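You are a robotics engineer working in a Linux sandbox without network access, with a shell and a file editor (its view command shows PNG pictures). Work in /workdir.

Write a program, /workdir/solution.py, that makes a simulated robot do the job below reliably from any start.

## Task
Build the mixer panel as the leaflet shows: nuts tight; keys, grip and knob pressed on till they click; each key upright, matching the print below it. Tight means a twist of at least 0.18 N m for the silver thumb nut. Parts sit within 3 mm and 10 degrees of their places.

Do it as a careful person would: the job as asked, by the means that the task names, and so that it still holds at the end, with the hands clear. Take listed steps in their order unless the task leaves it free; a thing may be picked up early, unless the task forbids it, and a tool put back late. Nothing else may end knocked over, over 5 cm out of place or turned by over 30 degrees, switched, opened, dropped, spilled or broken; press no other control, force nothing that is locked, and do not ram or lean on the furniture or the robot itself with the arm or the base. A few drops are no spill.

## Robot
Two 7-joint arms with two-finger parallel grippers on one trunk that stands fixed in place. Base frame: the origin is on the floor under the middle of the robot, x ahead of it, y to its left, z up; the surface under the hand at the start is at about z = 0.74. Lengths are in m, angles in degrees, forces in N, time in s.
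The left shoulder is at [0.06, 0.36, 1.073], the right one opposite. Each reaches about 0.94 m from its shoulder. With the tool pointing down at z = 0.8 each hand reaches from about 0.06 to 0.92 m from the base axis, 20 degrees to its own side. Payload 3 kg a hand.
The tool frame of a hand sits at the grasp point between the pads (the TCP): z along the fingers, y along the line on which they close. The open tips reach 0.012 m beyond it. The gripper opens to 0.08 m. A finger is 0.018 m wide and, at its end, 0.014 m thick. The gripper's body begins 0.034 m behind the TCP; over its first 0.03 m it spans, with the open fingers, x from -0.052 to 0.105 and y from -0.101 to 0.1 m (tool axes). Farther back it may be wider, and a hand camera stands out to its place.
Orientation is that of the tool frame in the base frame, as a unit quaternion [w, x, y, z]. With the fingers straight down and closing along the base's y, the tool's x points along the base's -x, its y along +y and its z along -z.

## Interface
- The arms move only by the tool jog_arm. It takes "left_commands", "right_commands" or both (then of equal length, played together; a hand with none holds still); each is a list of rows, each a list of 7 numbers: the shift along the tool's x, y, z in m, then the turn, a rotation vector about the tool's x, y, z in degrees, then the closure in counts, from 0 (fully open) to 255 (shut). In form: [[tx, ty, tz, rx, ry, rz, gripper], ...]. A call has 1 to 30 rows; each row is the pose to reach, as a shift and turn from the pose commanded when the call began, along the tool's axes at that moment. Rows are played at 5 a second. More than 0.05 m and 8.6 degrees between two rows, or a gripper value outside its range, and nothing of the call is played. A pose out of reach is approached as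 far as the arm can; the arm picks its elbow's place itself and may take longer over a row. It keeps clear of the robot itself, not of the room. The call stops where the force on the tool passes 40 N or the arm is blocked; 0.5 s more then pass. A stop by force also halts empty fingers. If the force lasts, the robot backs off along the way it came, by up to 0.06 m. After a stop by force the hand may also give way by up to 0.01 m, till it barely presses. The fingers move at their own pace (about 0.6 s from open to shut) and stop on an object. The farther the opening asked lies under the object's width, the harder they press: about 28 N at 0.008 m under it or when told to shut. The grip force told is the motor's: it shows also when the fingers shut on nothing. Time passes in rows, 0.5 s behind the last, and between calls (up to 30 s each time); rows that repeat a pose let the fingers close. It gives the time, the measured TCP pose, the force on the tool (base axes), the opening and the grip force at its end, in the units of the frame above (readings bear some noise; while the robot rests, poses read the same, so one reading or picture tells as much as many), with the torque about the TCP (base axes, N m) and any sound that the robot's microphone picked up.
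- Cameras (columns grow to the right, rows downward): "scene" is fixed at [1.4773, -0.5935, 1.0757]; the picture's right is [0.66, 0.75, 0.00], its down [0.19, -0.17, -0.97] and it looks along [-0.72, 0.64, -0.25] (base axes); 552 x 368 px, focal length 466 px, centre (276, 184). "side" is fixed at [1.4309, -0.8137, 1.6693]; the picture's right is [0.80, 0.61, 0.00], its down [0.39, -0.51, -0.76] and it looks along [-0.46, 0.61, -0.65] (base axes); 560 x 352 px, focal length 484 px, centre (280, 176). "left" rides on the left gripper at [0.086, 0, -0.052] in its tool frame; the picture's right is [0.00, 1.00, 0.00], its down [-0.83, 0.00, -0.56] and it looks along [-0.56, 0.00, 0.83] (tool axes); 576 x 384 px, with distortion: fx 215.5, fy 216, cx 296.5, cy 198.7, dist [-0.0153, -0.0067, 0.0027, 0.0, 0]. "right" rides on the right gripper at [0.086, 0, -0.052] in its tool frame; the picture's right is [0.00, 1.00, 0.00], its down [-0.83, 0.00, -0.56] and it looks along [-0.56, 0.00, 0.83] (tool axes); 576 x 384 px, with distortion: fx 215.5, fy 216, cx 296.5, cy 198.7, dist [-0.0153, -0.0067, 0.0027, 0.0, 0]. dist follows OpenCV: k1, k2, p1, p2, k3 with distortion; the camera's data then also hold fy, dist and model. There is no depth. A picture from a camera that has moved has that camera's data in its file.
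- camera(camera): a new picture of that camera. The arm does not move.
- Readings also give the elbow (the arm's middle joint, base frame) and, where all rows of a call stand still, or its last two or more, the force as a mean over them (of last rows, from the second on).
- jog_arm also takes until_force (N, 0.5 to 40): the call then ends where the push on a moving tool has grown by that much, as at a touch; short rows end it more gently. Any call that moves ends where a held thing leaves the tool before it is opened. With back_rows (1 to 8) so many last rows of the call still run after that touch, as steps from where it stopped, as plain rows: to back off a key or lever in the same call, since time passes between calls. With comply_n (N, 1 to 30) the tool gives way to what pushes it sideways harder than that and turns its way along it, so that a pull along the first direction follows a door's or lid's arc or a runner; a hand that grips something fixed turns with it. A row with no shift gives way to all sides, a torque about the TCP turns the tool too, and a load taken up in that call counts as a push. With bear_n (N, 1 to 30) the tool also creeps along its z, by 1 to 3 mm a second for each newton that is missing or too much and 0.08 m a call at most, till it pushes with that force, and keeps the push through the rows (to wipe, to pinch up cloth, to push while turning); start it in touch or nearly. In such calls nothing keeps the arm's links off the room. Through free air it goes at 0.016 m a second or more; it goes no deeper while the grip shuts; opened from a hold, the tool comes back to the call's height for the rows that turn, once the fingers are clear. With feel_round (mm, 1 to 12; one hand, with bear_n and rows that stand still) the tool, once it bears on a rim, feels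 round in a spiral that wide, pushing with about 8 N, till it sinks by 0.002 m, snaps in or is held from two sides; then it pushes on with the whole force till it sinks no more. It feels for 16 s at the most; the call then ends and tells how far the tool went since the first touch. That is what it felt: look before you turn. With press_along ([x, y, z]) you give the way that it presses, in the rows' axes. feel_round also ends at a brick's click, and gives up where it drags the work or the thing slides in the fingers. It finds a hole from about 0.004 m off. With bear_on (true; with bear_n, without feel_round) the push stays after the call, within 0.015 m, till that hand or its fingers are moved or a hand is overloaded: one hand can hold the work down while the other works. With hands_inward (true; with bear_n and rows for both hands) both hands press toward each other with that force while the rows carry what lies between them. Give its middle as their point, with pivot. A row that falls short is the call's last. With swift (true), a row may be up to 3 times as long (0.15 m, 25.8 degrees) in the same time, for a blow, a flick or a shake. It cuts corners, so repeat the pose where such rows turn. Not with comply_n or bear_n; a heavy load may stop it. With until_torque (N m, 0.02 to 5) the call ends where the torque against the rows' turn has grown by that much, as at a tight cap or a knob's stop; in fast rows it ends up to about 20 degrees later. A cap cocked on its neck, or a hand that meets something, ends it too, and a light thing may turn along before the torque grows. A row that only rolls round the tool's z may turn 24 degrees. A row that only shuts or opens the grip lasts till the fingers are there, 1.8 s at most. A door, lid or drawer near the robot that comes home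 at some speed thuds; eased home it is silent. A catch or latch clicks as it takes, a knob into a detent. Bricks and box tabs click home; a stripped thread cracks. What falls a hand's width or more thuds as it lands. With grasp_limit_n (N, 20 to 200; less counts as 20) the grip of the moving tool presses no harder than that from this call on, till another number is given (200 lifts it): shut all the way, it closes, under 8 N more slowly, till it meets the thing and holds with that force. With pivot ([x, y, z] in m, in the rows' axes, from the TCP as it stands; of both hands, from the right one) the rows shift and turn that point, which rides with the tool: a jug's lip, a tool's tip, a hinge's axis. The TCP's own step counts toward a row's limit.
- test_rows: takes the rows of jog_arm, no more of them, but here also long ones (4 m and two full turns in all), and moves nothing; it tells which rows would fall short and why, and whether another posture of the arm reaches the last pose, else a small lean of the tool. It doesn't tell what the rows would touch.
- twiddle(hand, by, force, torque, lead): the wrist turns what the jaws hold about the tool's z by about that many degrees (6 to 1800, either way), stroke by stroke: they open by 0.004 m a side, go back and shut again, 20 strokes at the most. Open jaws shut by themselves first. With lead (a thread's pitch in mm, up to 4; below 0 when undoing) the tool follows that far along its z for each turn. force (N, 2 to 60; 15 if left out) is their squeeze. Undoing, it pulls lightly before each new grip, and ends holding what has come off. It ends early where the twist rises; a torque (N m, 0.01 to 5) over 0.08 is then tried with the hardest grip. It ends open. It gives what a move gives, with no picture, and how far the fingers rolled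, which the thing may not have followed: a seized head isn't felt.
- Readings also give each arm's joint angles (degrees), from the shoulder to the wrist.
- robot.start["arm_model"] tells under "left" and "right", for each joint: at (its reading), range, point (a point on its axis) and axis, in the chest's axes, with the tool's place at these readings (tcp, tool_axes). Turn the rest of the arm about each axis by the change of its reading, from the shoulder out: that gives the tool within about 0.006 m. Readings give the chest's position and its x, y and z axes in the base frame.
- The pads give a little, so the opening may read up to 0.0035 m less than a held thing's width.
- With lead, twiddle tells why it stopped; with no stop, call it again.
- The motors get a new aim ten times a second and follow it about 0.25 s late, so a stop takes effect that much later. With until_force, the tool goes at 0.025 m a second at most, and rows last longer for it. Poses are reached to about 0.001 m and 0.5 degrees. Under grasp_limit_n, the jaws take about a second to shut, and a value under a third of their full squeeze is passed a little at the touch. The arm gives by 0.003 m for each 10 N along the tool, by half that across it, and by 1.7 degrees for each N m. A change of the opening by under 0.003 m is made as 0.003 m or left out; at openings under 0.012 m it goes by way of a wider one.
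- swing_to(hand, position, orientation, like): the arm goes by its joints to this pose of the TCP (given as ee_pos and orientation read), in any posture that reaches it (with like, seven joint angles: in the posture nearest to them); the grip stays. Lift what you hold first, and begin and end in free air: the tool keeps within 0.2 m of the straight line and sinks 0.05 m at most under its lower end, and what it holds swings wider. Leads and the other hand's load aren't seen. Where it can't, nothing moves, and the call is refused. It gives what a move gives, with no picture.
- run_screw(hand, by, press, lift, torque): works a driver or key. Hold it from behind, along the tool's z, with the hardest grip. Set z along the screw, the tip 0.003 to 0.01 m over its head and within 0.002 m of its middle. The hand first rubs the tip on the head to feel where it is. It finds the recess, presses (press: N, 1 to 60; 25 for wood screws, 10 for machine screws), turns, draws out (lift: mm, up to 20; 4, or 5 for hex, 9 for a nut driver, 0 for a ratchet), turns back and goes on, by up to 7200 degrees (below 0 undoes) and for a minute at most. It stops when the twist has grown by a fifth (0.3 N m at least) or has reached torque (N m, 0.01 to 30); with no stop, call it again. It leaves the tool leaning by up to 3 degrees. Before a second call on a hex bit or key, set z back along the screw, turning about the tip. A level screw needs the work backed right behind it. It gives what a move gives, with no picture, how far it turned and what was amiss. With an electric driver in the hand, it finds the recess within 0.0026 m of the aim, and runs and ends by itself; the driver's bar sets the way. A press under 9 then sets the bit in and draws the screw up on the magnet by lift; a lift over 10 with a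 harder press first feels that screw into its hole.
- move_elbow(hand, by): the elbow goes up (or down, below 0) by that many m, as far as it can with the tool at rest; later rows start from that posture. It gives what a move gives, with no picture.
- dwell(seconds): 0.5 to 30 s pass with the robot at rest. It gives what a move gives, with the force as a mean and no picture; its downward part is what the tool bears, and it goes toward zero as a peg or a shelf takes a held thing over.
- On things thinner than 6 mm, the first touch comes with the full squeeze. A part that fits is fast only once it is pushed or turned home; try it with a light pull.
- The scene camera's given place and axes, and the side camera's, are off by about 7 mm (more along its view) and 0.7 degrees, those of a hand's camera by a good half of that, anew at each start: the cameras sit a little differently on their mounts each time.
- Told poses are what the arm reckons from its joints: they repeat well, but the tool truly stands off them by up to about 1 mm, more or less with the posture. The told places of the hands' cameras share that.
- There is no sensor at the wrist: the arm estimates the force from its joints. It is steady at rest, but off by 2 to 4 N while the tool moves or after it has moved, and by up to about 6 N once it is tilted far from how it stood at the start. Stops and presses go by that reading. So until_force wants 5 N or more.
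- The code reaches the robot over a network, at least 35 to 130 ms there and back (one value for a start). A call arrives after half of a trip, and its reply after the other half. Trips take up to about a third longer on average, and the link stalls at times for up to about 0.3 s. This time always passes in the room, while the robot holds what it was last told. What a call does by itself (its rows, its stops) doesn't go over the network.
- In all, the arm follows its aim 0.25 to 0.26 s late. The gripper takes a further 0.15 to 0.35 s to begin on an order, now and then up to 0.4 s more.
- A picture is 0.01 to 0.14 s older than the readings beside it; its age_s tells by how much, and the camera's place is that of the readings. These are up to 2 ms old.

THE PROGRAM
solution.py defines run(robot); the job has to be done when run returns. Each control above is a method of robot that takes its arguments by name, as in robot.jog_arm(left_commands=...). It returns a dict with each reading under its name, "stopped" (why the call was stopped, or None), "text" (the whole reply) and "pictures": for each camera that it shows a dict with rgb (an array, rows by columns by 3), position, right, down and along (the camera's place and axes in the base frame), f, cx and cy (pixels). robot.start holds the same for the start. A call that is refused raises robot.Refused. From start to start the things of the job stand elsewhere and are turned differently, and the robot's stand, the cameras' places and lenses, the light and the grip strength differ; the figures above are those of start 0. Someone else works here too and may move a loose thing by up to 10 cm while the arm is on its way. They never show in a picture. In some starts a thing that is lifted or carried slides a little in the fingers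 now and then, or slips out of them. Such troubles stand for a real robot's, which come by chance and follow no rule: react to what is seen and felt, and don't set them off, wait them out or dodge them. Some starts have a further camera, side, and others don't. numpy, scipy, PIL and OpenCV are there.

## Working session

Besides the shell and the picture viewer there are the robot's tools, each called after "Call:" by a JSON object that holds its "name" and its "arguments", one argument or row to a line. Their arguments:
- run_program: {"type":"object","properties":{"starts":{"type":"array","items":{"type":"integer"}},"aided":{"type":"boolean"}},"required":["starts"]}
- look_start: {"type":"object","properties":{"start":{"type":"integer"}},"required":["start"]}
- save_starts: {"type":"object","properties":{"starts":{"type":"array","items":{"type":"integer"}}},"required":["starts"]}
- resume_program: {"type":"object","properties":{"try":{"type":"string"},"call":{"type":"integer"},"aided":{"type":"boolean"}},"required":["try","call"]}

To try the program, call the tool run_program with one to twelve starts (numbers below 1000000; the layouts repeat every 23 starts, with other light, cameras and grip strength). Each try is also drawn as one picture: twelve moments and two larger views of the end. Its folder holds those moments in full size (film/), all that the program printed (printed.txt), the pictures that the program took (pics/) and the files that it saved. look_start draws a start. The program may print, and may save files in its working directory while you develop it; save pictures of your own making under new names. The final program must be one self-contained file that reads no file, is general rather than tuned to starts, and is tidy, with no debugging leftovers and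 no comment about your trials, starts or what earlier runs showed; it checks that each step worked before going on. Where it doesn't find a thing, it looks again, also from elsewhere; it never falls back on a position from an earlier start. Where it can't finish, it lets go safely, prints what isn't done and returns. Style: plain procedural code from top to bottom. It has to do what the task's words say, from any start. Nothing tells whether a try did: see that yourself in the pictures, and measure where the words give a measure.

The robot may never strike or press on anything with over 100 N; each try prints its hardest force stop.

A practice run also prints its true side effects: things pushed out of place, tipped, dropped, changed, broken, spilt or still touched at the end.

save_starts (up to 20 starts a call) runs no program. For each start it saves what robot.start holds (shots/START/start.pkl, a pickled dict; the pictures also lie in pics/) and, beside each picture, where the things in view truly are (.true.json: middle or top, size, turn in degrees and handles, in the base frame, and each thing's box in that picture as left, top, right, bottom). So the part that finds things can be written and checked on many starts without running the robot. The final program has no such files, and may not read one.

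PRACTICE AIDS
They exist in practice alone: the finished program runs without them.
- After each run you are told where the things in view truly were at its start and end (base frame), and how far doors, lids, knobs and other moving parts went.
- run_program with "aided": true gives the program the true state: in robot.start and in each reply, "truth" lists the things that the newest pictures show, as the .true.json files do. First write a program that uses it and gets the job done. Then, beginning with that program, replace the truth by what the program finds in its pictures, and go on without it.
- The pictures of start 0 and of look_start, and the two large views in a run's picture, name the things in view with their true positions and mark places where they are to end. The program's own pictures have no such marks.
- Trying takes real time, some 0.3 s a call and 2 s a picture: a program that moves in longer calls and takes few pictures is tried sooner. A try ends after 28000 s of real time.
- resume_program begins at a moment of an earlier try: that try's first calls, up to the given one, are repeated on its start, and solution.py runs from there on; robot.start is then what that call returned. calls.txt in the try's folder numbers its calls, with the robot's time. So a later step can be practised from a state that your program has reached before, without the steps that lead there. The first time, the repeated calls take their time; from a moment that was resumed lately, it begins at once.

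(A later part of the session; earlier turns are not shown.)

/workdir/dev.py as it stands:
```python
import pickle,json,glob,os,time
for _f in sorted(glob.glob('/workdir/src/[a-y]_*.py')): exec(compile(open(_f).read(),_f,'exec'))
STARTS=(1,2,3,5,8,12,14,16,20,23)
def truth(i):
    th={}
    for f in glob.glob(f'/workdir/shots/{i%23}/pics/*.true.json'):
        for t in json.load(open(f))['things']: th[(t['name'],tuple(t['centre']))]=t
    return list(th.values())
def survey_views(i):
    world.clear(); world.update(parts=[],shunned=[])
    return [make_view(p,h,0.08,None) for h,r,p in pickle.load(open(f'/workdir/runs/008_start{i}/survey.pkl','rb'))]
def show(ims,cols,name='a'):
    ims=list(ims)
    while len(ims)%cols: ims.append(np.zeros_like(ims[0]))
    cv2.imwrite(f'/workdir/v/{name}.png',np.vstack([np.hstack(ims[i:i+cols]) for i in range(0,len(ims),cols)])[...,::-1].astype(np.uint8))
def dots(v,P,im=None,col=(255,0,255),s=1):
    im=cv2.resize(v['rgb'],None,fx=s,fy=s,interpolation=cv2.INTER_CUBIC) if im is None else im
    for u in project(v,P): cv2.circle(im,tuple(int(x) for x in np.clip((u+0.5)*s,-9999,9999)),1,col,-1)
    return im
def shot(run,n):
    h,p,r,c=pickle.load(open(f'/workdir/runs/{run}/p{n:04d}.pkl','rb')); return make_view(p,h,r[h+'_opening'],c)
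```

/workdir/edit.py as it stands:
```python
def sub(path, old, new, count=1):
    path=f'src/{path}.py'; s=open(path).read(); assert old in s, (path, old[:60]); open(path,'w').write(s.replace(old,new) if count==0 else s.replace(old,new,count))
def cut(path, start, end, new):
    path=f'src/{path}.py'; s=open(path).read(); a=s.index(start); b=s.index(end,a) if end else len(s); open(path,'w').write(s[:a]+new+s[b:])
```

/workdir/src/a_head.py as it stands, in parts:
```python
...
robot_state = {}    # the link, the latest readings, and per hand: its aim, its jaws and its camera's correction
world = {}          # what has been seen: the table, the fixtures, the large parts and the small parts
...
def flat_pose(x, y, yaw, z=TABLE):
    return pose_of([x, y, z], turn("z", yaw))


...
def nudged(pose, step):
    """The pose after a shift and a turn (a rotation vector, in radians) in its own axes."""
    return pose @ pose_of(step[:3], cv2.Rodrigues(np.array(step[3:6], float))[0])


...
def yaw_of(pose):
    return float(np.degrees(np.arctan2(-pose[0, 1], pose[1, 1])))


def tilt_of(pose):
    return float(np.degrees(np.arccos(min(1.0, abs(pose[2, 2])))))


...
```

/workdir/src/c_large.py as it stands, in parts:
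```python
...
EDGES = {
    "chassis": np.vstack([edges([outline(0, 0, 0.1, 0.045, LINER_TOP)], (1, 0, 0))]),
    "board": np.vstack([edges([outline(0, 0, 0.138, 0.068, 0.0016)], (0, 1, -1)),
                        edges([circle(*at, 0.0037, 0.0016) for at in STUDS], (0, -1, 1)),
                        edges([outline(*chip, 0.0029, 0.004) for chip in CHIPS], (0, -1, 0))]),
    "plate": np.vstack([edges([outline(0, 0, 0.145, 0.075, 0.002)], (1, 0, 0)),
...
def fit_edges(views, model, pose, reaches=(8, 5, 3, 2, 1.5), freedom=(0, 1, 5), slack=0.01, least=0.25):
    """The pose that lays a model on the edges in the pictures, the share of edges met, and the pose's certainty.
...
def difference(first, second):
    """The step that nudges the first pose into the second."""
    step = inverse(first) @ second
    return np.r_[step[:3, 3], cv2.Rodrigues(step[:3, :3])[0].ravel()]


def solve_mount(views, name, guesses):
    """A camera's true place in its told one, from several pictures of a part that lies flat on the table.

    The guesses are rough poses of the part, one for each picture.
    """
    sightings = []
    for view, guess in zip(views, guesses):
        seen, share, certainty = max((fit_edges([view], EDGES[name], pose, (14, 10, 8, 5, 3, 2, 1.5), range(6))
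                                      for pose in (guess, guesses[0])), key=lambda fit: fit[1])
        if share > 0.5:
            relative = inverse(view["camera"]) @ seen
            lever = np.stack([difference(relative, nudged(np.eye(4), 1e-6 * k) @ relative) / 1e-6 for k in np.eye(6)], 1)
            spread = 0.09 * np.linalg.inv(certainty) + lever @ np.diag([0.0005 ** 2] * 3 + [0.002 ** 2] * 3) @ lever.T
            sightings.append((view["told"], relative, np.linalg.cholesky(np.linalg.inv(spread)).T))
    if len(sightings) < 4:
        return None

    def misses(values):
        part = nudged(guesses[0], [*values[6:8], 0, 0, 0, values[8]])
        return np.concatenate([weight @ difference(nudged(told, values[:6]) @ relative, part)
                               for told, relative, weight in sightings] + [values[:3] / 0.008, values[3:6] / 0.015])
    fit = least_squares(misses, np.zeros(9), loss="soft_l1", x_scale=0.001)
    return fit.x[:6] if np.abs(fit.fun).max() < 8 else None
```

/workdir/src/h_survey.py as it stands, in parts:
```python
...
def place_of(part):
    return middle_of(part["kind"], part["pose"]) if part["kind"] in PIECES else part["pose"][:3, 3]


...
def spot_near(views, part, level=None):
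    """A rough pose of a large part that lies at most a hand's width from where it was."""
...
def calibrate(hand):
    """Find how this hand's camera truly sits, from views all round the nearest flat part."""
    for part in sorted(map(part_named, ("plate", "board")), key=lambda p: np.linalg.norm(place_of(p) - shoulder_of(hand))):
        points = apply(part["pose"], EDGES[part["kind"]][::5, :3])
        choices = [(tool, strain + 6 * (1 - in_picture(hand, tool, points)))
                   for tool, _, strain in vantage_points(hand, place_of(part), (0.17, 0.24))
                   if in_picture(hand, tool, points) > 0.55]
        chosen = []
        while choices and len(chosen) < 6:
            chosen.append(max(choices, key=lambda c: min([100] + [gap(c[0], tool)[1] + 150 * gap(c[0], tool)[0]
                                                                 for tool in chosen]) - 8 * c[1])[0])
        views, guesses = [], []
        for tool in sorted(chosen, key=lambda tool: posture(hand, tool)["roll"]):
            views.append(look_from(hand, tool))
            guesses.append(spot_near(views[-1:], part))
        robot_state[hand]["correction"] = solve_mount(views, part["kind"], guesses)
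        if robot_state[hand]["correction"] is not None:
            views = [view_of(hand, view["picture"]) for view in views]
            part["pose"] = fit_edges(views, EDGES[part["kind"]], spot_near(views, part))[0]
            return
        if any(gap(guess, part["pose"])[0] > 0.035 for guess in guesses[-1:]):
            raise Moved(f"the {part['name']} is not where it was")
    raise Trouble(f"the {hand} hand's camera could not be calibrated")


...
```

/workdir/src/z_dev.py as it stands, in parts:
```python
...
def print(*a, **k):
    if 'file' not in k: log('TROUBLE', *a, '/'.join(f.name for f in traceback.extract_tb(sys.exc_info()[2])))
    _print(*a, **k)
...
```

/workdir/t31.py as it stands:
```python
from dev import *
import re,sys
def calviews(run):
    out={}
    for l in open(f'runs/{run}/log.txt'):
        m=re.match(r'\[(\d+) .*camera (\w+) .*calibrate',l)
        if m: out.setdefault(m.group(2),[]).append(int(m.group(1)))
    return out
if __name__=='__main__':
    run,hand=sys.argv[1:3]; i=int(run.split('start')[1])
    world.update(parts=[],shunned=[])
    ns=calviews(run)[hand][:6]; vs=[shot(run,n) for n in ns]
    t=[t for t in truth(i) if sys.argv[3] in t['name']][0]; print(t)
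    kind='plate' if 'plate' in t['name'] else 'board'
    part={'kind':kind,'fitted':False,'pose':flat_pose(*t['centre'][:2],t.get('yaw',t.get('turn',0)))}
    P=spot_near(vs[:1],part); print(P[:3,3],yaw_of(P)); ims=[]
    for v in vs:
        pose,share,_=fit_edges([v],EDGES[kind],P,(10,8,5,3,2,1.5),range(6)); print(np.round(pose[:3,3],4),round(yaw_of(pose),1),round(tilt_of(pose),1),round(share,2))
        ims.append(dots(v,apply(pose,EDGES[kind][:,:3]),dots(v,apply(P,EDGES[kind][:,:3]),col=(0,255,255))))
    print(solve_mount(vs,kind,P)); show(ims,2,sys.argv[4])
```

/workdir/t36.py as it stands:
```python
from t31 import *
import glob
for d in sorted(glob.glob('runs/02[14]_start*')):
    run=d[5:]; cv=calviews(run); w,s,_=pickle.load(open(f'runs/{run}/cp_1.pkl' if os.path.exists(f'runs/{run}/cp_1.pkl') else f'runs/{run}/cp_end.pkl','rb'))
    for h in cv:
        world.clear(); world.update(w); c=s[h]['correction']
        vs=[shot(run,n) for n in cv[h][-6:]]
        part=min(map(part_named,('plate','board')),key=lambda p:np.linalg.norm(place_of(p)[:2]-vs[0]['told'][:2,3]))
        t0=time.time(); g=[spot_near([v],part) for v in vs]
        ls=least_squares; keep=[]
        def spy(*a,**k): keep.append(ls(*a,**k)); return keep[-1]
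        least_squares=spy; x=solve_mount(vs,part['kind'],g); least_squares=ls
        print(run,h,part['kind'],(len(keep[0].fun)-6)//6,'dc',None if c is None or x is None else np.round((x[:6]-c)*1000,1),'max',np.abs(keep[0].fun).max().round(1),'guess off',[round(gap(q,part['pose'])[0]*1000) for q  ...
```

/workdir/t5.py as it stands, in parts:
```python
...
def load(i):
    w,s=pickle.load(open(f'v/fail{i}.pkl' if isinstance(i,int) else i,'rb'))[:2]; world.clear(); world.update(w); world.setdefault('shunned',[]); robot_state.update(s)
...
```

```bash
cd /workdir && cat src/j_carry.py src/f_arm.py
```

```text
# ---------------------------------------------------------------- planning to carry a part

PITCHES = (0, -11, 11, -20, 22, 34, 45)
JAW_PLAY = {"source": 0.011, "target": 0.006}    # how much wider than a part the jaws open to take it and to let it go
WIDTHS = {**dict.fromkeys(KEYS, 2 * KEY_HALF), "nut": 2 * NUT_RADIUS, "stray": 2 * NUT_RADIUS, "knob": 2 * KNOB_RADIUS,
          "grip": 2 * BAR_HALF}


def holds(kind, pose, awkward=False):
    """The ways to hold a part: the tool's pose in the part's frame, the width between the pads, and a cost.

    The awkward ones are many, and they cant the tool or use its very tips; they serve to get a small part out of
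    a tight or a far place.
    """
    def hold(point, yaw, pitch, cant=0, depth=0.006):
        return tool_pose(point, yaw, pitch) @ pose_of(np.zeros(3), turn("x", cant)) @ pose_of([0, 0, -depth])
    if kind in PIECES and not is_upright(pose):
        rolled = pose_of(np.zeros(3), turn("x", roll_of(pose)))
        point = apply(rolled, [0, 0, BAR_HEIGHT]) if kind == "grip" else middle_of(kind, rolled)
        sides = [(point, yaw, WIDTHS[kind], 0) for yaw in (90, -90)]
        if kind == "grip":
            sides += [(middle_of(kind, rolled), yaw, BAR_HEIGHT + BAR_RADIUS, 2) for yaw in (0, 180)]
        elif awkward:
            sides = [(point, yaw, np.ptp(apply(rolled, np.vstack(PIECES[kind])) @ heading(yaw + 90)), abs(wrap(yaw, 90)) / 8)
                     for yaw in range(0, 360, 15)]
        return [(inverse(rolled) @ hold(point, yaw, pitch, cant, 0.0085 + 0.0002 * abs(cant)), width, cost + abs(pitch) / 30)
                for point, yaw, width, cost in sides for pitch in (-26, -22, -11, 0, 11, 22, 34, 42, 47, 52)
                for cant in ((-6, 0, 6) if awkward else (0,))]
    if kind == "board":
        sides = [((*HANDLES[kind], 0.013), yaw, 0.024, 0) for yaw in (90, -90)]
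    elif kind == "plate":
        sides = [((*HANDLES[kind], 0.013), yaw, 0.024, 0) for yaw in (0, 180)]
    elif kind == "grip":
        sides = [((0, 0, BAR_HEIGHT - 0.002), yaw, 2 * BAR_HALF if yaw % 180 else 2 * BAR_RADIUS, 0.5 * (yaw % 180 == 0))
                 for yaw in (0, 90, 180, 270)]
    elif kind in KEYS:
        sides = [((0, 0, 0.012), yaw, 2 * KEY_HALF * np.abs(heading(yaw)).sum(), 2 * (yaw % 90 > 0) + abs(wrap(yaw, 90)) / 15)
                 for yaw in np.arange(0, 360, 7.5 if awkward else 15) if awkward or yaw % 90 != 45]
    else:
        sides = [((0, 0, 0.011 if kind == "stray" else 0.013), yaw, WIDTHS[kind], 0) for yaw in ((0, 7.5) if awkward else (0,))]
    leans = [(pitch, cant, 0.006 + 0.00015 * abs(cant) + shallow) for pitch in range(-24, 53, 6) for cant in (-10, 0, 10)
             for shallow in ((0, 0.006) if pitch > 30 else (0,))] if awkward else [(pitch, 0, 0.006) for pitch in PITCHES]
    return [(hold(point, yaw, pitch, cant, depth), width, cost + abs(pitch) / 15 + abs(cant) / 5 + (depth - 0.006) * 500)
            for pitch, cant, depth in leans for point, yaw, width, cost in sides]


def ways_to_hold(kind, pose, fitting=False, awkward=False):
    """Each hold with each hand. For fitting, the fingers point about down and lie flat on a key.

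    An awkward way may have the hand stand aside with the jaws wide open; as they shut, they bring the part to their middle.
    """
    own = boxes_of([box_row(np.eye(4), block, 0.001) for block in BLOCKS.get(kind, [])])
    return [{"hand": hand, "hold": hold, "width": width, "cost": cost + 3 * abs(side),
             "rough": awkward or kind in KEYS and width > WIDTHS[kind] + 0.003,
             "aside": side * (WIDE_OPEN - JAW_PLAY["source"] - width) / 2} for hold, width, cost in holds(kind, pose, awkward)
            if not (fitting and (tilt_of(hold) > 23 or cost >= 3))
            and least_distance(apply(hold, np.vstack([fingers_at(width + JAW_PLAY["source"]), PALM])), own) > 0
            for side in ((0, -1, 1) if awkward and kind != "stray" and abs((pose @ hold)[2, 1]) < 0.02 else (0,)) for hand in HANDS]


def grasp_at(way, end):
    """The tool's pose in the part's frame and the jaws' opening at one end of a carry, "source" or "target"."""
    aside = way["aside"] * (end == "source")
    return way["hold"] @ pose_of([0, aside, 0]), way["width"] + 2 * abs(aside) + JAW_PLAY[end]


def twins(kind, pose, step=15):
    """The poses of a part that can't be told from this one, or that serve as well."""
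    if is_lying(pose) or kind in BLOCKS or kind in KEYS and is_upright(pose):
        return [pose]
    return [pose @ flat_pose(0, 0, yaw, 0) for yaw in range(0, 360, 90 if kind in KEYS else 180 if kind == "grip" else step)]


def easiest(hand, poses, hold, opening, boxes):
    """Of these poses of a part, the one at which the hand holds it best, and the cost; None if it can't."""
    arms = [(posture(hand, pose @ hold), pose) for pose in poses if not is_shunned(hand, pose @ hold)]
    costs = [(arm["strain"] + abs(arm["roll"]) / 200, pose) for arm, pose in arms if arm]
    for cost, pose in sorted(costs, key=lambda entry: entry[0]):
        room = clearance(hand, pose @ hold, opening, boxes)
        if room > 0.0005 and all(clearance(hand, raised(pose @ hold, up), opening, boxes) > 0.0005 for up in (0.02, 0.05)):
            return pose, cost + 0.002 / min(room, 0.006)
    return None


def workable(part, ways, end, poses, keep=None):
    """The ways that work with one of these poses as their end; the easiest first."""
    boxes, found = obstacles(part), []
    for way in sorted(ways, key=lambda way: way["cost"]):
        if keep and len(found) >= keep and way["cost"] > found[keep - 1]["cost"]:
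            break
        best = easiest(way["hand"], poses, *grasp_at(way, end), boxes)
        if best:
            found = sorted(found + [{**way, end: best[0], "cost": way["cost"] + best[1]}], key=lambda way: way["cost"])
    return found


def best_way(part, ways, end, poses):
    return next(iter(workable(part, ways, end, poses, 1)), None)


def plan_carry(part, pose, targets, fitting=False):
    """The best way to take a part from a pose to one of the targets; None if no hand can do both."""
    taking = workable(part, ways_to_hold(part["kind"], pose, fitting), "source", twins(part["kind"], pose))
    return best_way(part, taking, "target", targets)


# ---------------------------------------------------------------- taking and putting down

def shape_points(kind):
    """Points all over a part's underside and flanks."""
    if kind in PIECES:
        return np.vstack([piece[::max(1, len(piece) // 16)] for piece in PIECES[kind]])
    half = np.array(HALF_SIZE[kind])
    return lattice((*-half, 0), (*half, 0.002), 0.016)


def take(part, plan):
    """Look at the part once more, grip it as planned and lift it a little."""
    hand, width, kind, (hold, opening) = plan["hand"], plan["width"], part["kind"], grasp_at(plan, "source")
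    if kind != "stray":
        if kind in PIECES and panel_picture() is None:
            inspect_panel(near=plan["source"] @ hold)
        inspect(part, [hand], plan["source"] @ hold)
    source = min(twins(kind, part["pose"], 2), key=lambda pose: gap(pose, plan["source"])[1])
    tool, others = source @ hold, obstacles(part)
    if gap(source, plan["source"])[0] > 0.02 or gap(source, plan["source"])[1] > 20 or clearance(hand, tool, opening, others) < -0.001:
        raise Trouble(f"the {part['name']} lies otherwise than planned")
    if clearance(hand, tool, opening + 0.009, others) > 0.002 and kind != "board":
        opening = min(WIDE_OPEN, opening + 0.009)
    travel(hand, raised(tool, 0.03), opening)
    if slide(hand, tool, 0.005, until_force=14)["stopped"]:
        shun(hand, tool)
        raise Moved(f"something is in the way at the {part['name']}")
    settle(hand, tool)
    narrowest = KEY_TOP if kind in KEYS or kind == "stray" or plan["rough"] else width
    if not narrowest - 0.005 < set_jaws(hand, narrowest - 0.012) < width + 0.003:
        set_jaws(hand, opening)
        part["exact"] = False
        raise Moved(f"the {part['name']} is not between the fingers")
    part.update(held=hand, pose=source, in_hand=shifted(inverse(tcp(hand)) @ source, [0, plan["aside"], 0]), width=width)
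    robot_state[hand]["load"] = apply(part["in_hand"], shape_points(kind))
    slide(hand, raised(tool, 0.03), 0.01)
    check_held(part)


def is_held(part):
    hand = part["held"]
    return reading(hand, "opening") > robot_state[hand]["jaws"] + 0.004


def check_held(part):
    if not is_held(part):
        raise Moved(f"the {part['name']} has left the fingers")


def let_go(part, wider=0.0):
    """Open the jaws and draw the hand up and away."""
    hand = part["held"]
    part.update(held=None, pose=tcp(hand) @ part["in_hand"])
    robot_state[hand]["load"] = None
    set_jaws(hand, part["width"] + JAW_PLAY["target"] + wider)
    slide(hand, raised(robot_state[hand]["aim"], 0.035), 0.012)


def lower(hand, goal, beyond=0.002, force=8):
    """Go straight down to a pose, slowly at the end, till a touch. Gives how far above that pose the tool stands."""
    start, slow = robot_state[hand]["aim"], raised(goal, 0.005)
    poses = (line(start, slow, 0.005) if start[2, 3] > slow[2, 3] else []) + line(slow, raised(goal, -beyond), 0.002)
    play(hand, poses + poses[-1:], until_force=force)
    return float(tcp(hand)[2, 3] - goal[2, 3])


def bear_down(hand, force, width=None):
    """Bear straight down for a while; with a width in mm, feel round for the hole first. Tells whether it clicked."""
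    start = robot_state[hand]["aim"]
    feeling = {} if width is None else {"feel_round": width}
    return clicked(play(hand, [start] * 8, bear_n=force, press_along=[float(value) for value in -start[2, :3]], **feeling))


def clicked(reply):
    return any(sound in str(reply.get("heard")) for sound in ("snap", "click"))


def put_down(part, target):
    """Bring a held part to a pose on the table and let it go. One that was rolled has to be looked at anew."""
    hand, kind, tool, roll = part["held"], part["kind"], target @ inverse(part["in_hand"]), roll_of(part["pose"])
    travel(hand, raised(tool, 0.025))
    lower(hand, tool, 0.0005)
    check_held(part)
    let_go(part, 0.004)
    if kind in PIECES:
        part.update(pose=resting(kind, *place_of(part)[:2], axis_yaw(part["pose"]), roll), exact=roll == roll_of(target))
    elif not is_askew(target):
        part["pose"] = flat_pose(*part["pose"][:2, 3], yaw_of(part["pose"]))


def carry_to_table(part, plan):
    take(part, plan)
    put_down(part, plan["target"])
    if plan["rough"]:
        part["exact"] = False


# ---------------------------------------------------------------- what an arm can do

SIDE = {"left": 1.0, "right": -1.0}
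SHOULDER = np.array([0.06, 0.36, 1.073])
UPPER_ARM, FOREARM, ELBOW_STEP, WRIST_STEP, HAND_LENGTH = 0.316, 0.384, 0.0825, 0.088, 0.2104
UP = np.array([0.0, 0.0, 1.0])
LONGEST, LIMB_RADIUS = 0.7145, 0.062
SIXTHS = np.linspace(0, 1, 6)[:, None]
ROLL_RANGE = (-202.0, 105.0)


def cross(a, b):
    return np.array([a[1] * b[2] - a[2] * b[1], a[2] * b[0] - a[0] * b[2], a[0] * b[1] - a[1] * b[0]])


def shoulder_of(hand):
    return SHOULDER * [1, SIDE[hand], 1]


def stretch(hand, points):
    """The level distance of places from the shoulder."""
    return np.linalg.norm(np.asarray(points)[..., :2] - shoulder_of(hand)[:2], axis=-1)


def bearing(hand, place):
    """The direction from the shoulder to a place."""
    offset = place[:2] - shoulder_of(hand)[:2]
    return float(np.degrees(np.arctan2(offset[1], offset[0])))


def posture(hand, pose):
    """The arm, elbow up, with the tool at this pose; None if it can't. Strain grows toward its limits.

    Where the fingers lean out of the arm's plane, the forearm twists; with a straight wrist the elbow swings aside.
    The limbs are the middles of balls that make up the wrist, the forearm with its inner bulge, and the elbow. They
    count as thicker where the wrist is bent back or much twisted, as the arm may then stand otherwise.
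    """
    shoulder, fingers = shoulder_of(hand), pose[:3, 2]
    hub = pose[:3, 3] - HAND_LENGTH * fingers
    upper, fore = np.hypot(UPPER_ARM, ELBOW_STEP), np.hypot(FOREARM, ELBOW_STEP)
    plain_link = unit(cross(fingers, cross(UP, hub - shoulder)))
    plain_hinge, twist = cross(plain_link, fingers), 0.0
    for _ in range(4):
        hinge, link = (np.array([[np.cos(twist), np.sin(twist)], [-np.sin(twist), np.cos(twist)]]) @ [plain_hinge, plain_link])
        wrist = hub - WRIST_STEP * link
        span = float(np.linalg.norm(wrist - shoulder))
        if not 0.25 < span < LONGEST + 0.04:
            return None
        line = (wrist - shoulder) / span
        normal = unit(cross(UP, line))
        above = cross(line, normal)
        bend = np.arccos(min(0.996, (fore ** 2 + span ** 2 - upper ** 2) / (2 * fore * span)))
        lean = bend + np.arctan2(ELBOW_STEP, FOREARM)
        forearm = np.cos(lean) * line - np.sin(lean) * above
        slope, ease = forearm @ link + 0.11, (0.12 * np.sin(lean) / np.sin(bend)) ** 2
        step = np.clip((forearm @ hinge * slope + ease * twist) / (slope ** 2 + ease), -0.6, 0.6)
        if abs(step) < 0.01:
            break
        twist -= step
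    swing = forearm @ hinge / (np.sin(lean) * max(0.3, normal @ hinge))
    if span > LONGEST or abs(swing) > 0.75:
        return None
    above, normal = np.array([[np.sqrt(1 - swing ** 2), swing], [-swing, np.sqrt(1 - swing ** 2)]]) @ [above, normal]
    forearm, elbow = (np.cos(lean) * line - np.sin(lean) * above, wrist - fore * (np.cos(bend) * line - np.sin(bend) * above))
    twist = SIDE[hand] * np.degrees(np.arctan2(cross(hinge, normal) @ forearm, hinge @ normal))
    flex = np.degrees(np.arctan2(forearm @ link, forearm @ fingers))
    roll = wrap(SIDE[hand] * np.degrees(np.arctan2(-link @ pose[:3, 1], -link @ pose[:3, 0])) + 45) - 45
    if abs(twist) > 70 or not -22 < flex < 165 or not ROLL_RANGE[0] < roll < ROLL_RANGE[1]:
        return None
    strain = (max(0.0, span - 0.66) / 0.04) ** 2 + (max(0.0, abs(roll + 45) - 110) / 35) ** 2 + (twist / 50) ** 2 + (swing / 0.4) ** 2
    limbs = np.vstack([hub + 0.075 * SIXTHS * fingers, wrist - FOREARM * SIXTHS * forearm, wrist + 0.025 * SIDE[hand] * hinge,
                       wrist - 0.2 * SIXTHS * forearm - (0.076 - 0.04 * SIXTHS ** 2) * SIDE[hand] * hinge,
                       elbow + 0.035 * normal, elbow - 0.035 * normal, 0.3 * shoulder + 0.7 * elbow + 0.03 * UP])
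    doubt = 0.0012 * max(0.0, abs(twist) - 15) + 0.002 * max(0.0, -8 - flex)
    return {"elbow": elbow, "limbs": limbs, "radius": LIMB_RADIUS + doubt, "roll": roll, "strain": strain,
            "wrist": [twist, flex, roll], "turn": -SIDE[hand] * bearing(hand, wrist)}


def lattice(low, high, step):
    """Points all over the faces of a box."""
    axes = [np.linspace(a, b, max(2, int(np.ceil((b - a) / step)) + 1)) for a, b in zip(low, high)]
    points = np.stack(np.meshgrid(*axes), -1).reshape(-1, 3)
    return points[((points == low) | (points == high)).any(1)]


FINGER = np.vstack([lattice((-0.009, 0.0, -0.008), (0.009, 0.014, 0.012), 0.007),
                    lattice((-0.01, 0.005, -0.022), (0.01, 0.021, -0.016), 0.01),
                    lattice((-0.011, 0.003, -0.034), (0.011, 0.028, -0.028), 0.013)])
PALM = np.vstack([lattice((-0.032, -0.101, -0.1), (0.032, 0.101, -0.035), 0.022),
                  lattice((-0.052, -0.045, -0.085), (-0.034, 0.045, -0.044), 0.015),
                  lattice((0.045, -0.035, -0.075), (0.105, 0.035, -0.036), 0.018)])


def fingers_at(opening):
    finger = FINGER + [0, opening / 2, 0]
    return np.vstack([finger, finger * [1, -1, 1]])


def clearance(hand, pose, opening, boxes, load=None):
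    """How far hand, arm and load stay from the table and the boxes, 0.05 at the most; -1 out of reach."""
    arm = posture(hand, pose)
    if arm is None:
        return -1.0
    groups = [apply(pose, fingers_at(opening)), apply(pose, PALM)]
    least = min(group[:, 2].min() - TABLE for group in groups)
    if load is not None:
        groups.append(apply(pose, load))
    least = min(least, arm["limbs"][:, 2].min() - TABLE - LIMB_RADIUS, least_distance(arm["limbs"], boxes, arm["radius"]))
    return min([least] + [least_distance(group, boxes) for group in groups])


def unwound(hand, pose):
    """The tool's yaw, counted through the turns that the wrist allows."""
    direction = bearing(hand, pose[:3, 3] - 0.1 * pose[:3, 2])
    return direction + SIDE[hand] * (wrap(SIDE[hand] * (yaw_of(pose) - direction) + 45) - 45)


def between(hand, first, second):
    """Poses from one to the other, a row apart."""
    swing = unwound(hand, second) - unwound(hand, first)
    rest = cv2.Rodrigues(first[:3, :3].T @ turn("z", -swing) @ second[:3, :3])[0]
    shift = second[:3, 3] - first[:3, 3]
    count = int(max(np.linalg.norm(shift) / 0.036, np.hypot(swing, np.degrees(np.linalg.norm(rest))) / 8.2)) + 1
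    return [pose_of(first[:3, 3] + share * shift, turn("z", share * swing) @ first[:3, :3] @ cv2.Rodrigues(share * rest)[0])
            for share in np.arange(1, count + 1) / count]


def route(hand, start, goal, opening, boxes, load=None):
    """A clear way for the tool, as poses a row apart; None if there is none."""
    ends = [(pose, clearance(hand, pose, opening, boxes, load)) for pose in (start, goal)]
    verdicts = {}

    def passable(first, second):
        key = first.tobytes() + second.tobytes()
        if key not in verdicts:
            leg = between(hand, first, second)
            samples = [pose for before, after in zip([first] + leg, leg)
                       for pose in (after, pose_of((before + after)[:3, 3] / 2, after[:3, :3]))]
            verdicts[key] = all(clearance(hand, pose, opening, boxes, load) >= least_room(pose)
                                for pose in samples[len(leg)::3] + samples)
        return verdicts[key]

    def least_room(pose):
        """Close to a tight end and right above it, the way may be as tight as that end."""
        return min([0.013] + [room - 0.002 + 0.12 * np.linalg.norm((pose - end)[:2, 3]) + 0.0001 * gap(pose, end)[1]
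                              for end, room in ends if room > -1 or gap(pose, end)[0] < 0.04])

    def exits(end):
        inward = unit((shoulder_of(hand) - end[:3, 3]) * [1, 1, 0])
        ways = [[end]]
        for rise in (0.0, 0.025, 0.05, 0.09, 0.15, 0.24, 0.34):
            if end[2, 3] + rise < 1.2:
                first = [end] + [raised(end, min(rise, 0.05))] * bool(rise and end[2, 3] < TABLE + 0.12)
                ways += [first + [shifted(end, rise * UP + back * inward)] for back in (0.0, 0.06, 0.14, -0.09)
                         if rise or back > 0]
                if rise in (0.05, 0.15, 0.34) and tilt_of(end) > 8:
                    ways += [first + [tool_pose(end[:3, 3] + rise * UP + back * inward, yaw_of(end))] for back in (0.0, 0.14)]
        return [way for way in ways if len(way) == 1 or posture(hand, way[-1])]

    def length(stops):
        return sum(np.linalg.norm((a - b)[:3, 3]) + 0.01 for a, b in zip(stops, stops[1:]))
    for stops in sorted((out + back[::-1] for out in exits(start) for back in exits(goal)), key=length):
        legs = [leg for leg in zip(stops, stops[1:]) if not np.allclose(*leg, atol=1e-5)]
        if all(passable(*leg) for leg in sorted(legs, key=lambda leg: gap(*leg)[0] + gap(*leg)[1])):
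            return [pose for leg in legs for pose in between(hand, *leg) + [leg[1]]]
    return None
```

```bash
cd /workdir && sed -i 's/        print(run,h,part/        if not keep: print(run,h,part["kind"],"NONE",[(np.round(q[:2,3],3),round(yaw_of(q))) for q in g+[part["pose"]]]); continue\n        print(run,h,part/' t36.py && python3 t36.py
```

```text
021_start0 right board NONE [(array([ 0.875, -0.23 ]), 46), (array([ 0.875, -0.23 ]), 46), (array([ 0.88 , -0.235]), 46), (array([ 0.89 , -0.215]), 46), (array([ 0.87 , -0.235]), 46), (array([ 0.875, -0.225]), 46), (array([ 0.869, -0.233]), 46)]
021_start0 left plate NONE [(array([0.89 , 0.475]), 136), (array([0.89, 0.47]), 136), (array([0.89, 0.47]), 136), (array([0.89, 0.47]), 136), (array([0.895, 0.475]), 136), (array([0.89 , 0.475]), 136), (array([0.889, 0.473]), 136)]
021_start10 right board NONE [(array([ 0.785, -0.16 ]), -2), (array([ 0.79, -0.17]), -2), (array([ 0.795, -0.17 ]), -2), (array([ 0.785, -0.17 ]), -2), (array([ 0.785, -0.155]), -2), (array([ 0.78 , -0.165]), -2), (array([ 0.784, -0.167]), -2)]
021_start10 left plate NONE [(array([0.83 , 0.535]), -114), (array([0.825, 0.535]), -114), (array([0.82, 0.53]), -114), (array([0.825, 0.53 ]), -114), (array([0.83, 0.53]), -114), (array([0.83, 0.53]), -114), (array([0.827, 0.533]), -114)]
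021_start13 right board NONE [(array([ 0.77, -0.24]), 130), (array([ 0.76, -0.22]), 130), (array([ 0.78, -0.24]), 130), (array([ 0.795, -0.25 ]), 130), (array([ 0.775, -0.245]), 130), (array([ 0.78, -0.25]), 130), (array([ 0.776, -0.244]), 130)]
021_start13 left plate NONE [(array([0.695, 0.445]), -17), (array([0.695, 0.44 ]), -17), (array([0.69 , 0.445]), -17), (array([0.69, 0.44]), -17), (array([0.695, 0.44 ]), -17), (array([0.7 , 0.44]), -17), (array([0.694, 0.442]), -17)]
021_start15 right board NONE [(array([ 0.9  , -0.355]), 15), (array([ 0.9  , -0.355]), 15), (array([ 0.9 , -0.35]), 15), (array([ 0.905, -0.35 ]), 15), (array([ 0.905, -0.355]), 15), (array([ 0.905, -0.355]), 15), (array([ 0.9  , -0.354]), 15)]
021_start15 left plate NONE [(array([0.82, 0.24]), -7), (array([0.82, 0.24]), -7), (array([0.82, 0.24]), -7), (array([0.82, 0.24]), -7), (array([0.82, 0.24]), -7), (array([0.82, 0.24]), -7), (array([0.818, 0.241]), -7)]
021_start19 right plate NONE [(array([ 0.53 , -0.565]), 151), (array([ 0.525, -0.565]), 151), (array([ 0.525, -0.56 ]), 151), (array([ 0.525, -0.56 ]), 151), (array([ 0.53, -0.56]), 151), (array([ 0.53, -0.56]), 151), (array([ 0.528, -0.563]), 151)]
021_start19 left board NONE [(array([0.43, 0.2 ]), -34), (array([0.435, 0.195]), -34), (array([0.445, 0.195]), -34), (array([0.435, 0.2  ]), -34), (array([0.43, 0.2 ]), -34), (array([0.435, 0.205]), -34), (array([0.434, 0.199]), -34)]
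021_start4 right board NONE [(array([0.51, 0.09]), 104), (array([0.52, 0.09]), -76), (array([0.515, 0.09 ]), 104), (array([0.515, 0.095]), 104), (array([0.52 , 0.095]), 104), (array([0.52 , 0.085]), 104), (array([0.518, 0.089]), 104)]
021_start4 left board NONE [(array([0.515, 0.09 ]), 104), (array([0.52, 0.08]), 104), (array([0.52, 0.09]), 104), (array([0.52, 0.09]), 104), (array([0.52 , 0.095]), 104), (array([0.515, 0.09 ]), 104), (array([0.518, 0.089]), 104)]
021_start6 right board NONE [(array([ 0.81 , -0.375]), 104), (array([ 0.8 , -0.35]), 104), (array([ 0.805, -0.37 ]), 104), (array([ 0.81 , -0.365]), 104), (array([ 0.815, -0.37 ]), 104), (array([ 0.82, -0.37]), 104), (array([ 0.81 , -0.372]), 104)]
021_start6 left plate NONE [(array([0.81 , 0.325]), -140), (array([0.81, 0.32]), -140), (array([0.81 , 0.325]), -140), (array([0.815, 0.32 ]), -140), (array([0.82 , 0.325]), -140), (array([0.82 , 0.325]), -140), (array([0.815, 0.323]), -140)]
021_start8 right plate NONE [(array([ 0.49 , -0.465]), -172), (array([ 0.49 , -0.475]), -172), (array([ 0.485, -0.475]), -172), (array([ 0.48 , -0.475]), -172), (array([ 0.48 , -0.465]), -172), (array([ 0.475, -0.47 ]), -172), (array([ 0.483, -0.471]), -172)]
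021_start8 left board NONE [(array([0.45 , 0.125]), 179), (array([0.465, 0.12 ]), 179), (array([0.46, 0.12]), 179), (array([0.465, 0.135]), 179), (array([0.48, 0.13]), 179), (array([0.46, 0.14]), 179), (array([0.449, 0.128]), 179)]
024_start24 right board NONE [(array([ 0.8 , -0.15]), 175), (array([ 0.8  , -0.145]), 175), (array([ 0.8 , -0.14]), 175), (array([ 0.81 , -0.135]), 175), (array([ 0.805, -0.15 ]), 175), (array([ 0.815, -0.155]), 175), (array([ 0.804, -0.146]), 175)]
024_start24 left plate NONE [(array([0.64, 0.55]), 97), (array([0.64 , 0.545]), 97), (array([0.64 , 0.545]), 97), (array([0.645, 0.545]), 97), (array([0.645, 0.555]), 97), (array([0.645, 0.555]), 97), (array([0.642, 0.551]), 97)]
024_start25 right board NONE [(array([ 0.9  , -0.305]), 82), (array([ 0.9 , -0.31]), 82), (array([ 0.905, -0.295]), 82), (array([ 0.905, -0.3  ]), 82), (array([ 0.905, -0.315]), 82), (array([ 0.905, -0.3  ]), 82), (array([ 0.9  , -0.305]), 82)]
024_start25 left plate NONE [(array([0.91 , 0.345]), -157), (array([0.905, 0.34 ]), -157), (array([0.91 , 0.335]), -157), (array([0.91, 0.34]), -157), (array([0.91, 0.34]), -157), (array([0.91, 0.34]), -157), (array([0.909, 0.34 ]), -157)]
024_start26 right board NONE [(array([ 0.925, -0.41 ]), -164), (array([ 0.91 , -0.415]), -164), (array([ 0.93, -0.4 ]), -161), (array([ 0.925, -0.405]), -164), (array([ 0.93 , -0.415]), -161), (array([ 0.92, -0.41]), -164), (array([ 0.918, -0.409]), -164)]
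024_start26 left plate NONE [(array([0.735, 0.305]), 114), (array([0.735, 0.305]), 114), (array([0.735, 0.31 ]), 117), (array([0.73, 0.31]), 114), (array([0.73, 0.31]), 114), (array([0.73, 0.3 ]), 114), (array([0.731, 0.305]), 114)]
024_start28 right board NONE [(array([ 0.93, -0.26]), 124), (array([ 0.935, -0.265]), 124), (array([ 0.94 , -0.265]), 124), (array([ 0.94, -0.27]), 124), (array([ 0.935, -0.275]), 124), (array([ 0.93 , -0.265]), 124), (array([ 0.933, -0.267]), 124)]
024_start28 left plate NONE [(array([0.905, 0.415]), 107), (array([0.895, 0.415]), 107), (array([0.9 , 0.42]), 107), (array([0.895, 0.41 ]), 107), (array([0.905, 0.41 ]), 107), (array([0.9  , 0.405]), 107), (array([0.899, 0.411]), 107)]
024_start30 right board NONE [(array([ 0.78 , -0.415]), 2), (array([ 0.78, -0.41]), 2), (array([ 0.785, -0.42 ]), 2), (array([ 0.785, -0.415]), 2), (array([ 0.785, -0.415]), 2), (array([ 0.785, -0.41 ]), 2), (array([ 0.782, -0.413]), 2)]
024_start30 left plate NONE [(array([0.83, 0.41]), -19), (array([0.825, 0.41 ]), -19), (array([0.82 , 0.415]), -19), (array([0.81 , 0.405]), -19), (array([0.82 , 0.395]), -19), (array([0.83, 0.4 ]), -19), (array([0.822, 0.406]), -19)]
024_start32 right board NONE [(array([ 0.925, -0.305]), 81), (array([ 0.93 , -0.305]), 81), (array([ 0.93 , -0.305]), 81), (array([ 0.93 , -0.315]), 84), (array([ 0.925, -0.315]), 81), (array([ 0.92 , -0.305]), 81), (array([ 0.924, -0.309]), 81)]
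024_start32 left plate NONE [(array([0.855, 0.345]), 79), (array([0.85 , 0.345]), 79), (array([0.85, 0.35]), 79), (array([0.845, 0.34 ]), 79), (array([0.85 , 0.335]), 79), (array([0.85, 0.34]), 79), (array([0.849, 0.343]), 79)]
024_start33 right board NONE [(array([ 0.78, -0.17]), -2), (array([ 0.78 , -0.165]), -2), (array([ 0.78, -0.17]), 1), (array([ 0.785, -0.16 ]), -2), (array([ 0.79 , -0.165]), -2), (array([ 0.79 , -0.165]), -2), (array([ 0.784, -0.166]), -2)]
024_start33 left plate NONE [(array([0.83, 0.53]), -114), (array([0.83, 0.53]), -114), (array([0.83 , 0.535]), -114), (array([0.83, 0.53]), -114), (array([0.825, 0.535]), -114), (array([0.825, 0.53 ]), -114), (array([0.828, 0.532]), -114)]
024_start35 right board NONE [(array([ 0.955, -0.28 ]), -101), (array([ 0.955, -0.285]), -101), (array([ 0.97, -0.27]), -101), (array([ 0.97, -0.28]), -101), (array([ 0.965, -0.295]), -101), (array([ 0.95, -0.31]), -101), (array([ 0.955, -0.283]), -101)]
024_start35 left plate NONE [(array([0.925, 0.43 ]), -100), (array([0.905, 0.425]), -100), (array([0.915, 0.43 ]), -100), (array([0.905, 0.41 ]), -100), (array([0.915, 0.405]), -100), (array([0.93 , 0.415]), -100), (array([0.925, 0.43 ]), -100)]
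024_start37 right plate NONE [(array([ 0.565, -0.63 ]), -141), (array([ 0.57, -0.63]), -141), (array([ 0.57, -0.63]), -141), (array([ 0.565, -0.63 ]), -141), (array([ 0.565, -0.63 ]), -141), (array([ 0.57 , -0.625]), -141), (array([ 0.568, -0.629]), -141)]
024_start37 left board NONE [(array([0.53 , 0.065]), 2), (array([0.54 , 0.075]), 2), (array([0.54, 0.07]), 5), (array([0.525, 0.075]), -1), (array([0.545, 0.055]), 5), (array([0.53, 0.07]), 2), (array([0.53, 0.07]), 2)]
024_start39 right board NONE [(array([ 0.96, -0.33]), -94), (array([ 0.96, -0.33]), -94), (array([ 0.955, -0.335]), -94), (array([ 0.955, -0.335]), -94), (array([ 0.95, -0.34]), -94), (array([ 0.955, -0.325]), -94), (array([ 0.954, -0.334]), -94)]
024_start39 left plate NONE [(array([0.915, 0.465]), 106), (array([0.915, 0.47 ]), 106), (array([0.915, 0.47 ]), 106), (array([0.91, 0.47]), 106), (array([0.91, 0.47]), 106), (array([0.91 , 0.465]), 106), (array([0.913, 0.467]), 106)]
024_start42 right plate NONE [(array([ 0.52 , -0.555]), 152), (array([ 0.53 , -0.555]), 152), (array([ 0.53, -0.56]), 152), (array([ 0.54 , -0.565]), 152), (array([ 0.53, -0.56]), 152), (array([ 0.525, -0.565]), 152), (array([ 0.527, -0.56 ]), 152)]
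024_start42 left board NONE [(array([0.485, 0.16 ]), -34), (array([0.495, 0.15 ]), -34), (array([0.505, 0.15 ]), -34), (array([0.495, 0.155]), -34), (array([0.495, 0.155]), -34), (array([0.495, 0.16 ]), -34), (array([0.495, 0.156]), -34)]
024_start43 right board NONE [(array([ 0.86 , -0.165]), -93), (array([ 0.865, -0.16 ]), -93), (array([ 0.86, -0.17]), -93), (array([ 0.865, -0.16 ]), -93), (array([ 0.86 , -0.195]), -93), (array([ 0.865, -0.17 ]), -93), (array([ 0.862, -0.165]), -93)]
024_start43 left plate NONE [(array([0.865, 0.51 ]), -114), (array([0.865, 0.525]), -114), (array([0.87, 0.52]), -114), (array([0.86 , 0.525]), -114), (array([0.855, 0.51 ]), -114), (array([0.855, 0.515]), -114), (array([0.861, 0.517]), -114)]
```

```bash
cd /workdir && cat > e.py <<'E'
from edit import *
cut('c_large','''    sightings = []
    for view, guess in zip(views, guesses):''','''        if share > 0.5:
            relative''','''    def fitted(view, guess):
        return fit_edges([view], EDGES[name], guess, (14, 10, 8, 5, 3, 2, 1.5), range(6))
    fits, sightings = [fitted(view, guess) for view, guess in zip(views, guesses)], []
    best = guesses[np.argmax([fit[1] for fit in fits])]
    for view, fit in zip(views, fits):
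        seen, share, certainty = max(fit, fitted(view, best), key=lambda fit: fit[1])
''')
sub('c_large','nudged(guesses[0], [','nudged(best, [')
sub('h_survey','''        robot_state[hand]["correction"] = solve_mount(views, part["kind"], guesses)
''','''        robot_state[hand]["correction"] = solve_mount(views, part["kind"], guesses) if views else None
''')
E
python3 e.py; sed -i 's/least_squares=spy; x=solve_mount(vs,part\[.kind.\],g); least_squares=ls/import dev; dev.least_squares=spy; x=solve_mount(vs,part["kind"],g); dev.least_squares=ls/; s/,.guess off.*,round(time/,round(time/' t36.py; python3 t36.py
```

```text
021_start0 right board 6 dc [ 0.1 -0.3  0.1 -0.9 -0.8  0.7] max 4.4 5
021_start0 left plate 6 dc None max 10.0 10
021_start10 right board 6 dc [ 0.2  0.  -0.2 -0.1 -1.2  2.2] max 5.1 5
021_start10 left plate 6 dc [ 0.4 -0.1 -0.2 -0.5 -2.7  4.4] max 6.9 11
021_start13 right board 6 dc [ 0.1  0.   0.2  0.3 -0.9  2.1] max 7.1 5
021_start13 left plate 6 dc None max 9.2 10
021_start15 right board 6 dc [ 0.1 -0.3  0.  -0.9 -0.6  0.7] max 4.2 5
021_start15 left plate 6 dc [-0.   0.2 -0.1  0.4  0.3 -0.5] max 4.6 9
021_start19 right plate 6 dc [ 0.2 -0.3  0.6  0.3 -1.2  2.3] max 6.3 9
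021_start19 left board 6 dc [ 0.   0.3 -0.4  0.1 -0.   0.3] max 2.7 5
021_start4 right board 6 dc [ 0.1  0.2  0.2  1.  -0.2 -0.5] max 4.3 5
021_start4 left board 6 dc [ 0.1 -0.1 -0.2 -0.7 -0.  -0.8] max 2.8 5
021_start6 right board 6 dc [ 0.2  0.1  0.1  0.7 -0.2 -1.2] max 4.9 5
021_start6 left plate 6 dc [-0.2 -0.2 -0.2 -1.2  1.1 -1.3] max 4.9 10
021_start8 right plate 6 dc [ 0.2  0.1  0.6  1.1 -1.4  2.1] max 6.0 10
021_start8 left board 6 dc [ 0.1  0.1 -0.3  0.4 -0.3  0.1] max 2.2 6
024_start24 right board 6 dc [-0.  -0.1  0.3  0.2  0.2 -0.5] max 2.9 5
024_start24 left plate 6 dc [-0.1  0.  -0.   0.   0.7 -1.7] max 3.1 10
024_start25 right board 6 dc [-0.2 -0.2  0.4 -0.2  1.4 -2.2] max 5.3 5
024_start25 left plate 6 dc [ 0.  -0.1  0.1  0.  -0.3  0.7] max 3.0 11
024_start26 right board 6 dc [ 0.1 -0.   0.3  0.7 -0.5  1.3] max 3.9 6
024_start26 left plate 6 dc [ 0.  -0.1  0.2  0.  -0.1  0. ] max 6.4 10
024_start28 right board 6 dc [-0.4 -0.4  0.  -0.9  3.4 -7. ] max 3.7 5
024_start28 left plate 6 dc [-0.1 -0.  -0.1 -0.4  1.  -2.1] max 3.5 10
024_start30 right board 6 dc None max 8.6 6
024_start30 left plate 6 dc None max 8.7 10
024_start32 right board 6 dc [-0.2  0.1 -0.   0.4  1.2 -1.9] max 2.8 5
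024_start32 left plate 6 dc [-0.1  0.1 -0.1  0.5  0.9 -1.9] max 4.9 10
024_start33 right board 6 dc [ 0.  -0.2  0.1 -0.3 -0.2  0.4] max 2.6 6
024_start33 left plate 6 dc [ 0.2  0.1 -0.1  0.3 -1.3  3. ] max 6.5 10
024_start35 right board 6 dc [ 0.3 -0.3 -0.1 -1.  -1.9  3.4] max 5.0 5
024_start35 left plate 6 dc None max 7.1 10
024_start37 right plate 6 dc None max 9.2 10
024_start37 left board 6 dc [-0.2  0.1 -0.1  0.   0.7 -0.2] max 3.7 5
024_start39 right board 6 dc [ 0.2 -0.1  0.3  0.1 -1.5  2.5] max 2.8 5
024_start39 left plate 6 dc [-0.1  0.1  0.1  0.4  0.9 -1.9] max 7.3 10
024_start42 right plate 6 dc [ 0.1 -0.7  0.7 -1.1 -0.6 -0. ] max 4.3 10
024_start42 left board 6 dc [-0.3 -0.  -0.2 -0.2  1.2 -0.8] max 4.1 5
024_start43 right board 6 dc [-0.1  0.   0.1  0.2  0.8 -1.1] max 4.0 5
024_start43 left plate 6 dc [ 0.   0.  -0.2 -0.2 -0.   0. ] max 2.4 9
```

```bash
cd /workdir && cat > t37.py <<'E'
from t31 import *
import dev
np.set_printoptions(linewidth=160,suppress=True)
for run,h in (('021_start0','left'),('024_start30','right'),('024_start30','left')):
    cv=calviews(run); w,s,_=pickle.load(open(f'runs/{run}/cp_1.pkl','rb'))
    world.clear(); world.update(w); c=s[h]['correction']
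    vs=[shot(run,n) for n in cv[h][-6:]]
    part=min(map(part_named,('plate','board')),key=lambda p:np.linalg.norm(place_of(p)[:2]-vs[0]['told'][:2,3]))
    g=[spot_near([v],part) for v in vs]
    ls=dev.least_squares; keep=[]
    def spy(*a,**k): keep.append(ls(*a,**k)); return keep[-1]
    dev.least_squares=spy; x=solve_mount(vs,part['kind'],g); dev.least_squares=ls
    f=keep[0]; print(run,h,f.status,f.nfev,f.cost); print(np.round(f.fun.reshape(-1,6),1)); print(np.round(f.x*1000,1),np.round(c*1000,1))
    for v in vs:
        v['camera']=nudged(v['told'],f.x[:6])
        pose,share,_=fit_edges([v],EDGES[part['kind']],part['pose'],(10,8,5,3,2,1.5),range(6))
        print('  ',np.round(difference(flat_pose(*part['pose'][:2,3],yaw_of(part['pose'])),pose)*1000,1),round(share,2),'yaw',round(yaw_of(v['tool'])),'tilt',round(tilt_of(v['tool'])))
E
python3 t37.py
```

```text
021_start0 left 2 13 35.97348172401174
[[-0.3  0.7  0.3  0.3 -2.6 -4.9]
 [ 0.4  0.1  0.4  0.2  3.1 -0.2]
 [-0.9  0.3  0.2  2.6  1.4  3.2]
 [ 0.4 -0.1 -1.   2.9  0.2  0.6]
 [ 0.4 -0.4 -1.1 10.  -0.3 -0.7]
 [-0.2 -0.3  1.7  1.4  8.4 -0.1]
 [ 0.1  0.1 -0.1 -0.1  0.5 -0.2]]
[ 0.7  0.4 -1.2 -1.8  7.3 -2.7 -0.5  2.2  4.8] [ 1.1  0.7 -1.1 -0.6  5.1  1.8]
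   [ 0.1 -0.2 -0.1 -0.5  1.4  6.1] 1.0 yaw -140 tilt 18
   [-0.2  0.2 -0.2 -1.2 -1.2  4.8] 0.96 yaw -60 tilt 18
   [ 0.5  0.2 -0.2 -1.6 -0.1  3.6] 1.0 yaw -20 tilt 18
   [-0.5  0.2  0.5 -2.   0.1  4.5] 1.0 yaw 20 tilt 18
   [-0.3  0.1  0.6 -5.2 -0.2  5.2] 0.97 yaw 60 tilt 18
   [ 0.   0.5 -0.7 -0.9 -5.2  4.8] 1.0 yaw 120 tilt 35
024_start30 right 2 14 36.75144915958131
[[ 1.2 -0.1 -0.3  1.4 -5.   1.1]
 [ 0.4 -0.8 -0.4 -2.3 -3.9 -2.8]
 [-0.   2.2 -0.8 -0.2 -0.4  3.9]
 [-1.8  0.6  0.4 -1.7 -0.7  1.3]
 [ 0.2  0.1 -0.3  0.7 -4.  -4.1]
 [-0.2 -1.4 -1.2 -0.1  0.6 -8.6]
 [-0.   0.2 -0.6 -0.2 -0.3 -0.2]]
[-0.1  1.7 -4.9 -2.4 -4.8 -2.3  2.   1.5 -5.3] [-0.3  3.  -6.7 -1.2 -3.8 -4.8]
   [-0.6 -0.1  0.1 -1.2  4.  -5.7] 1.0 yaw -180 tilt 0
   [ 0.1  0.4  0.2  1.3  5.2 -4.1] 1.0 yaw 80 tilt 0
   [ 0.1 -1.7  0.5  0.8  1.9 -7. ] 1.0 yaw 120 tilt 35
   [ 1.  -0.7 -0.2  1.2  0.3 -5.9] 0.96 yaw 0 tilt 18
   [ 0.1 -0.2  0.2 -0.8  2.2 -3.9] 1.0 yaw -60 tilt 0
   [ 0.6  0.9  0.7  0.5  3.9 -1.9] 1.0 yaw -120 tilt 35
024_start30 left 3 20 32.25627157583464
[[ 0.4 -0.3  0.  -0.2 -4.1 -0. ]
 [-0.4 -0.3 -0.4  1.1 -0.5  3. ]
 [ 0.1 -0.1 -0.   1.1 -0.2 -0.9]
 [-0.4  0.2  0.6 -2.2 -8.7  3.4]
 [-0.  -0.1 -0.   1.4 -3.6 -0.3]
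 [ 0.3  0.6  0.   5.  -3.8 -2.6]
 [ 0.5  0.7  0.4 -0.3  0.1 -0.2]]
[ 3.8  5.8  3.6 -3.9  0.8 -3.1 -5.8 -6.7 -2.3] [ 3.9  5.8  3.7 -3.6  1.3 -5.7]
   [-0.1  0.1  0.1 -0.5  2.3 -2.3] 1.0 yaw 180 tilt 35
   [ 0.3  0.1  0.1 -1.7  0.8 -3.3] 1.0 yaw -160 tilt 0
   [-0.  -0.   0.  -1.1 -0.1 -2.1] 1.0 yaw -100 tilt 1
   [ 0.  -0.2 -0.3  0.9  3.  -3.4] 1.0 yaw -20 tilt 18
   [ 0.2 -0.   0.  -1.4  1.9 -2.3] 0.97 yaw 60 tilt 0
   [-0.1 -0.4 -0.  -1.5  1.9 -1.5] 1.0 yaw 120 tilt 35
```

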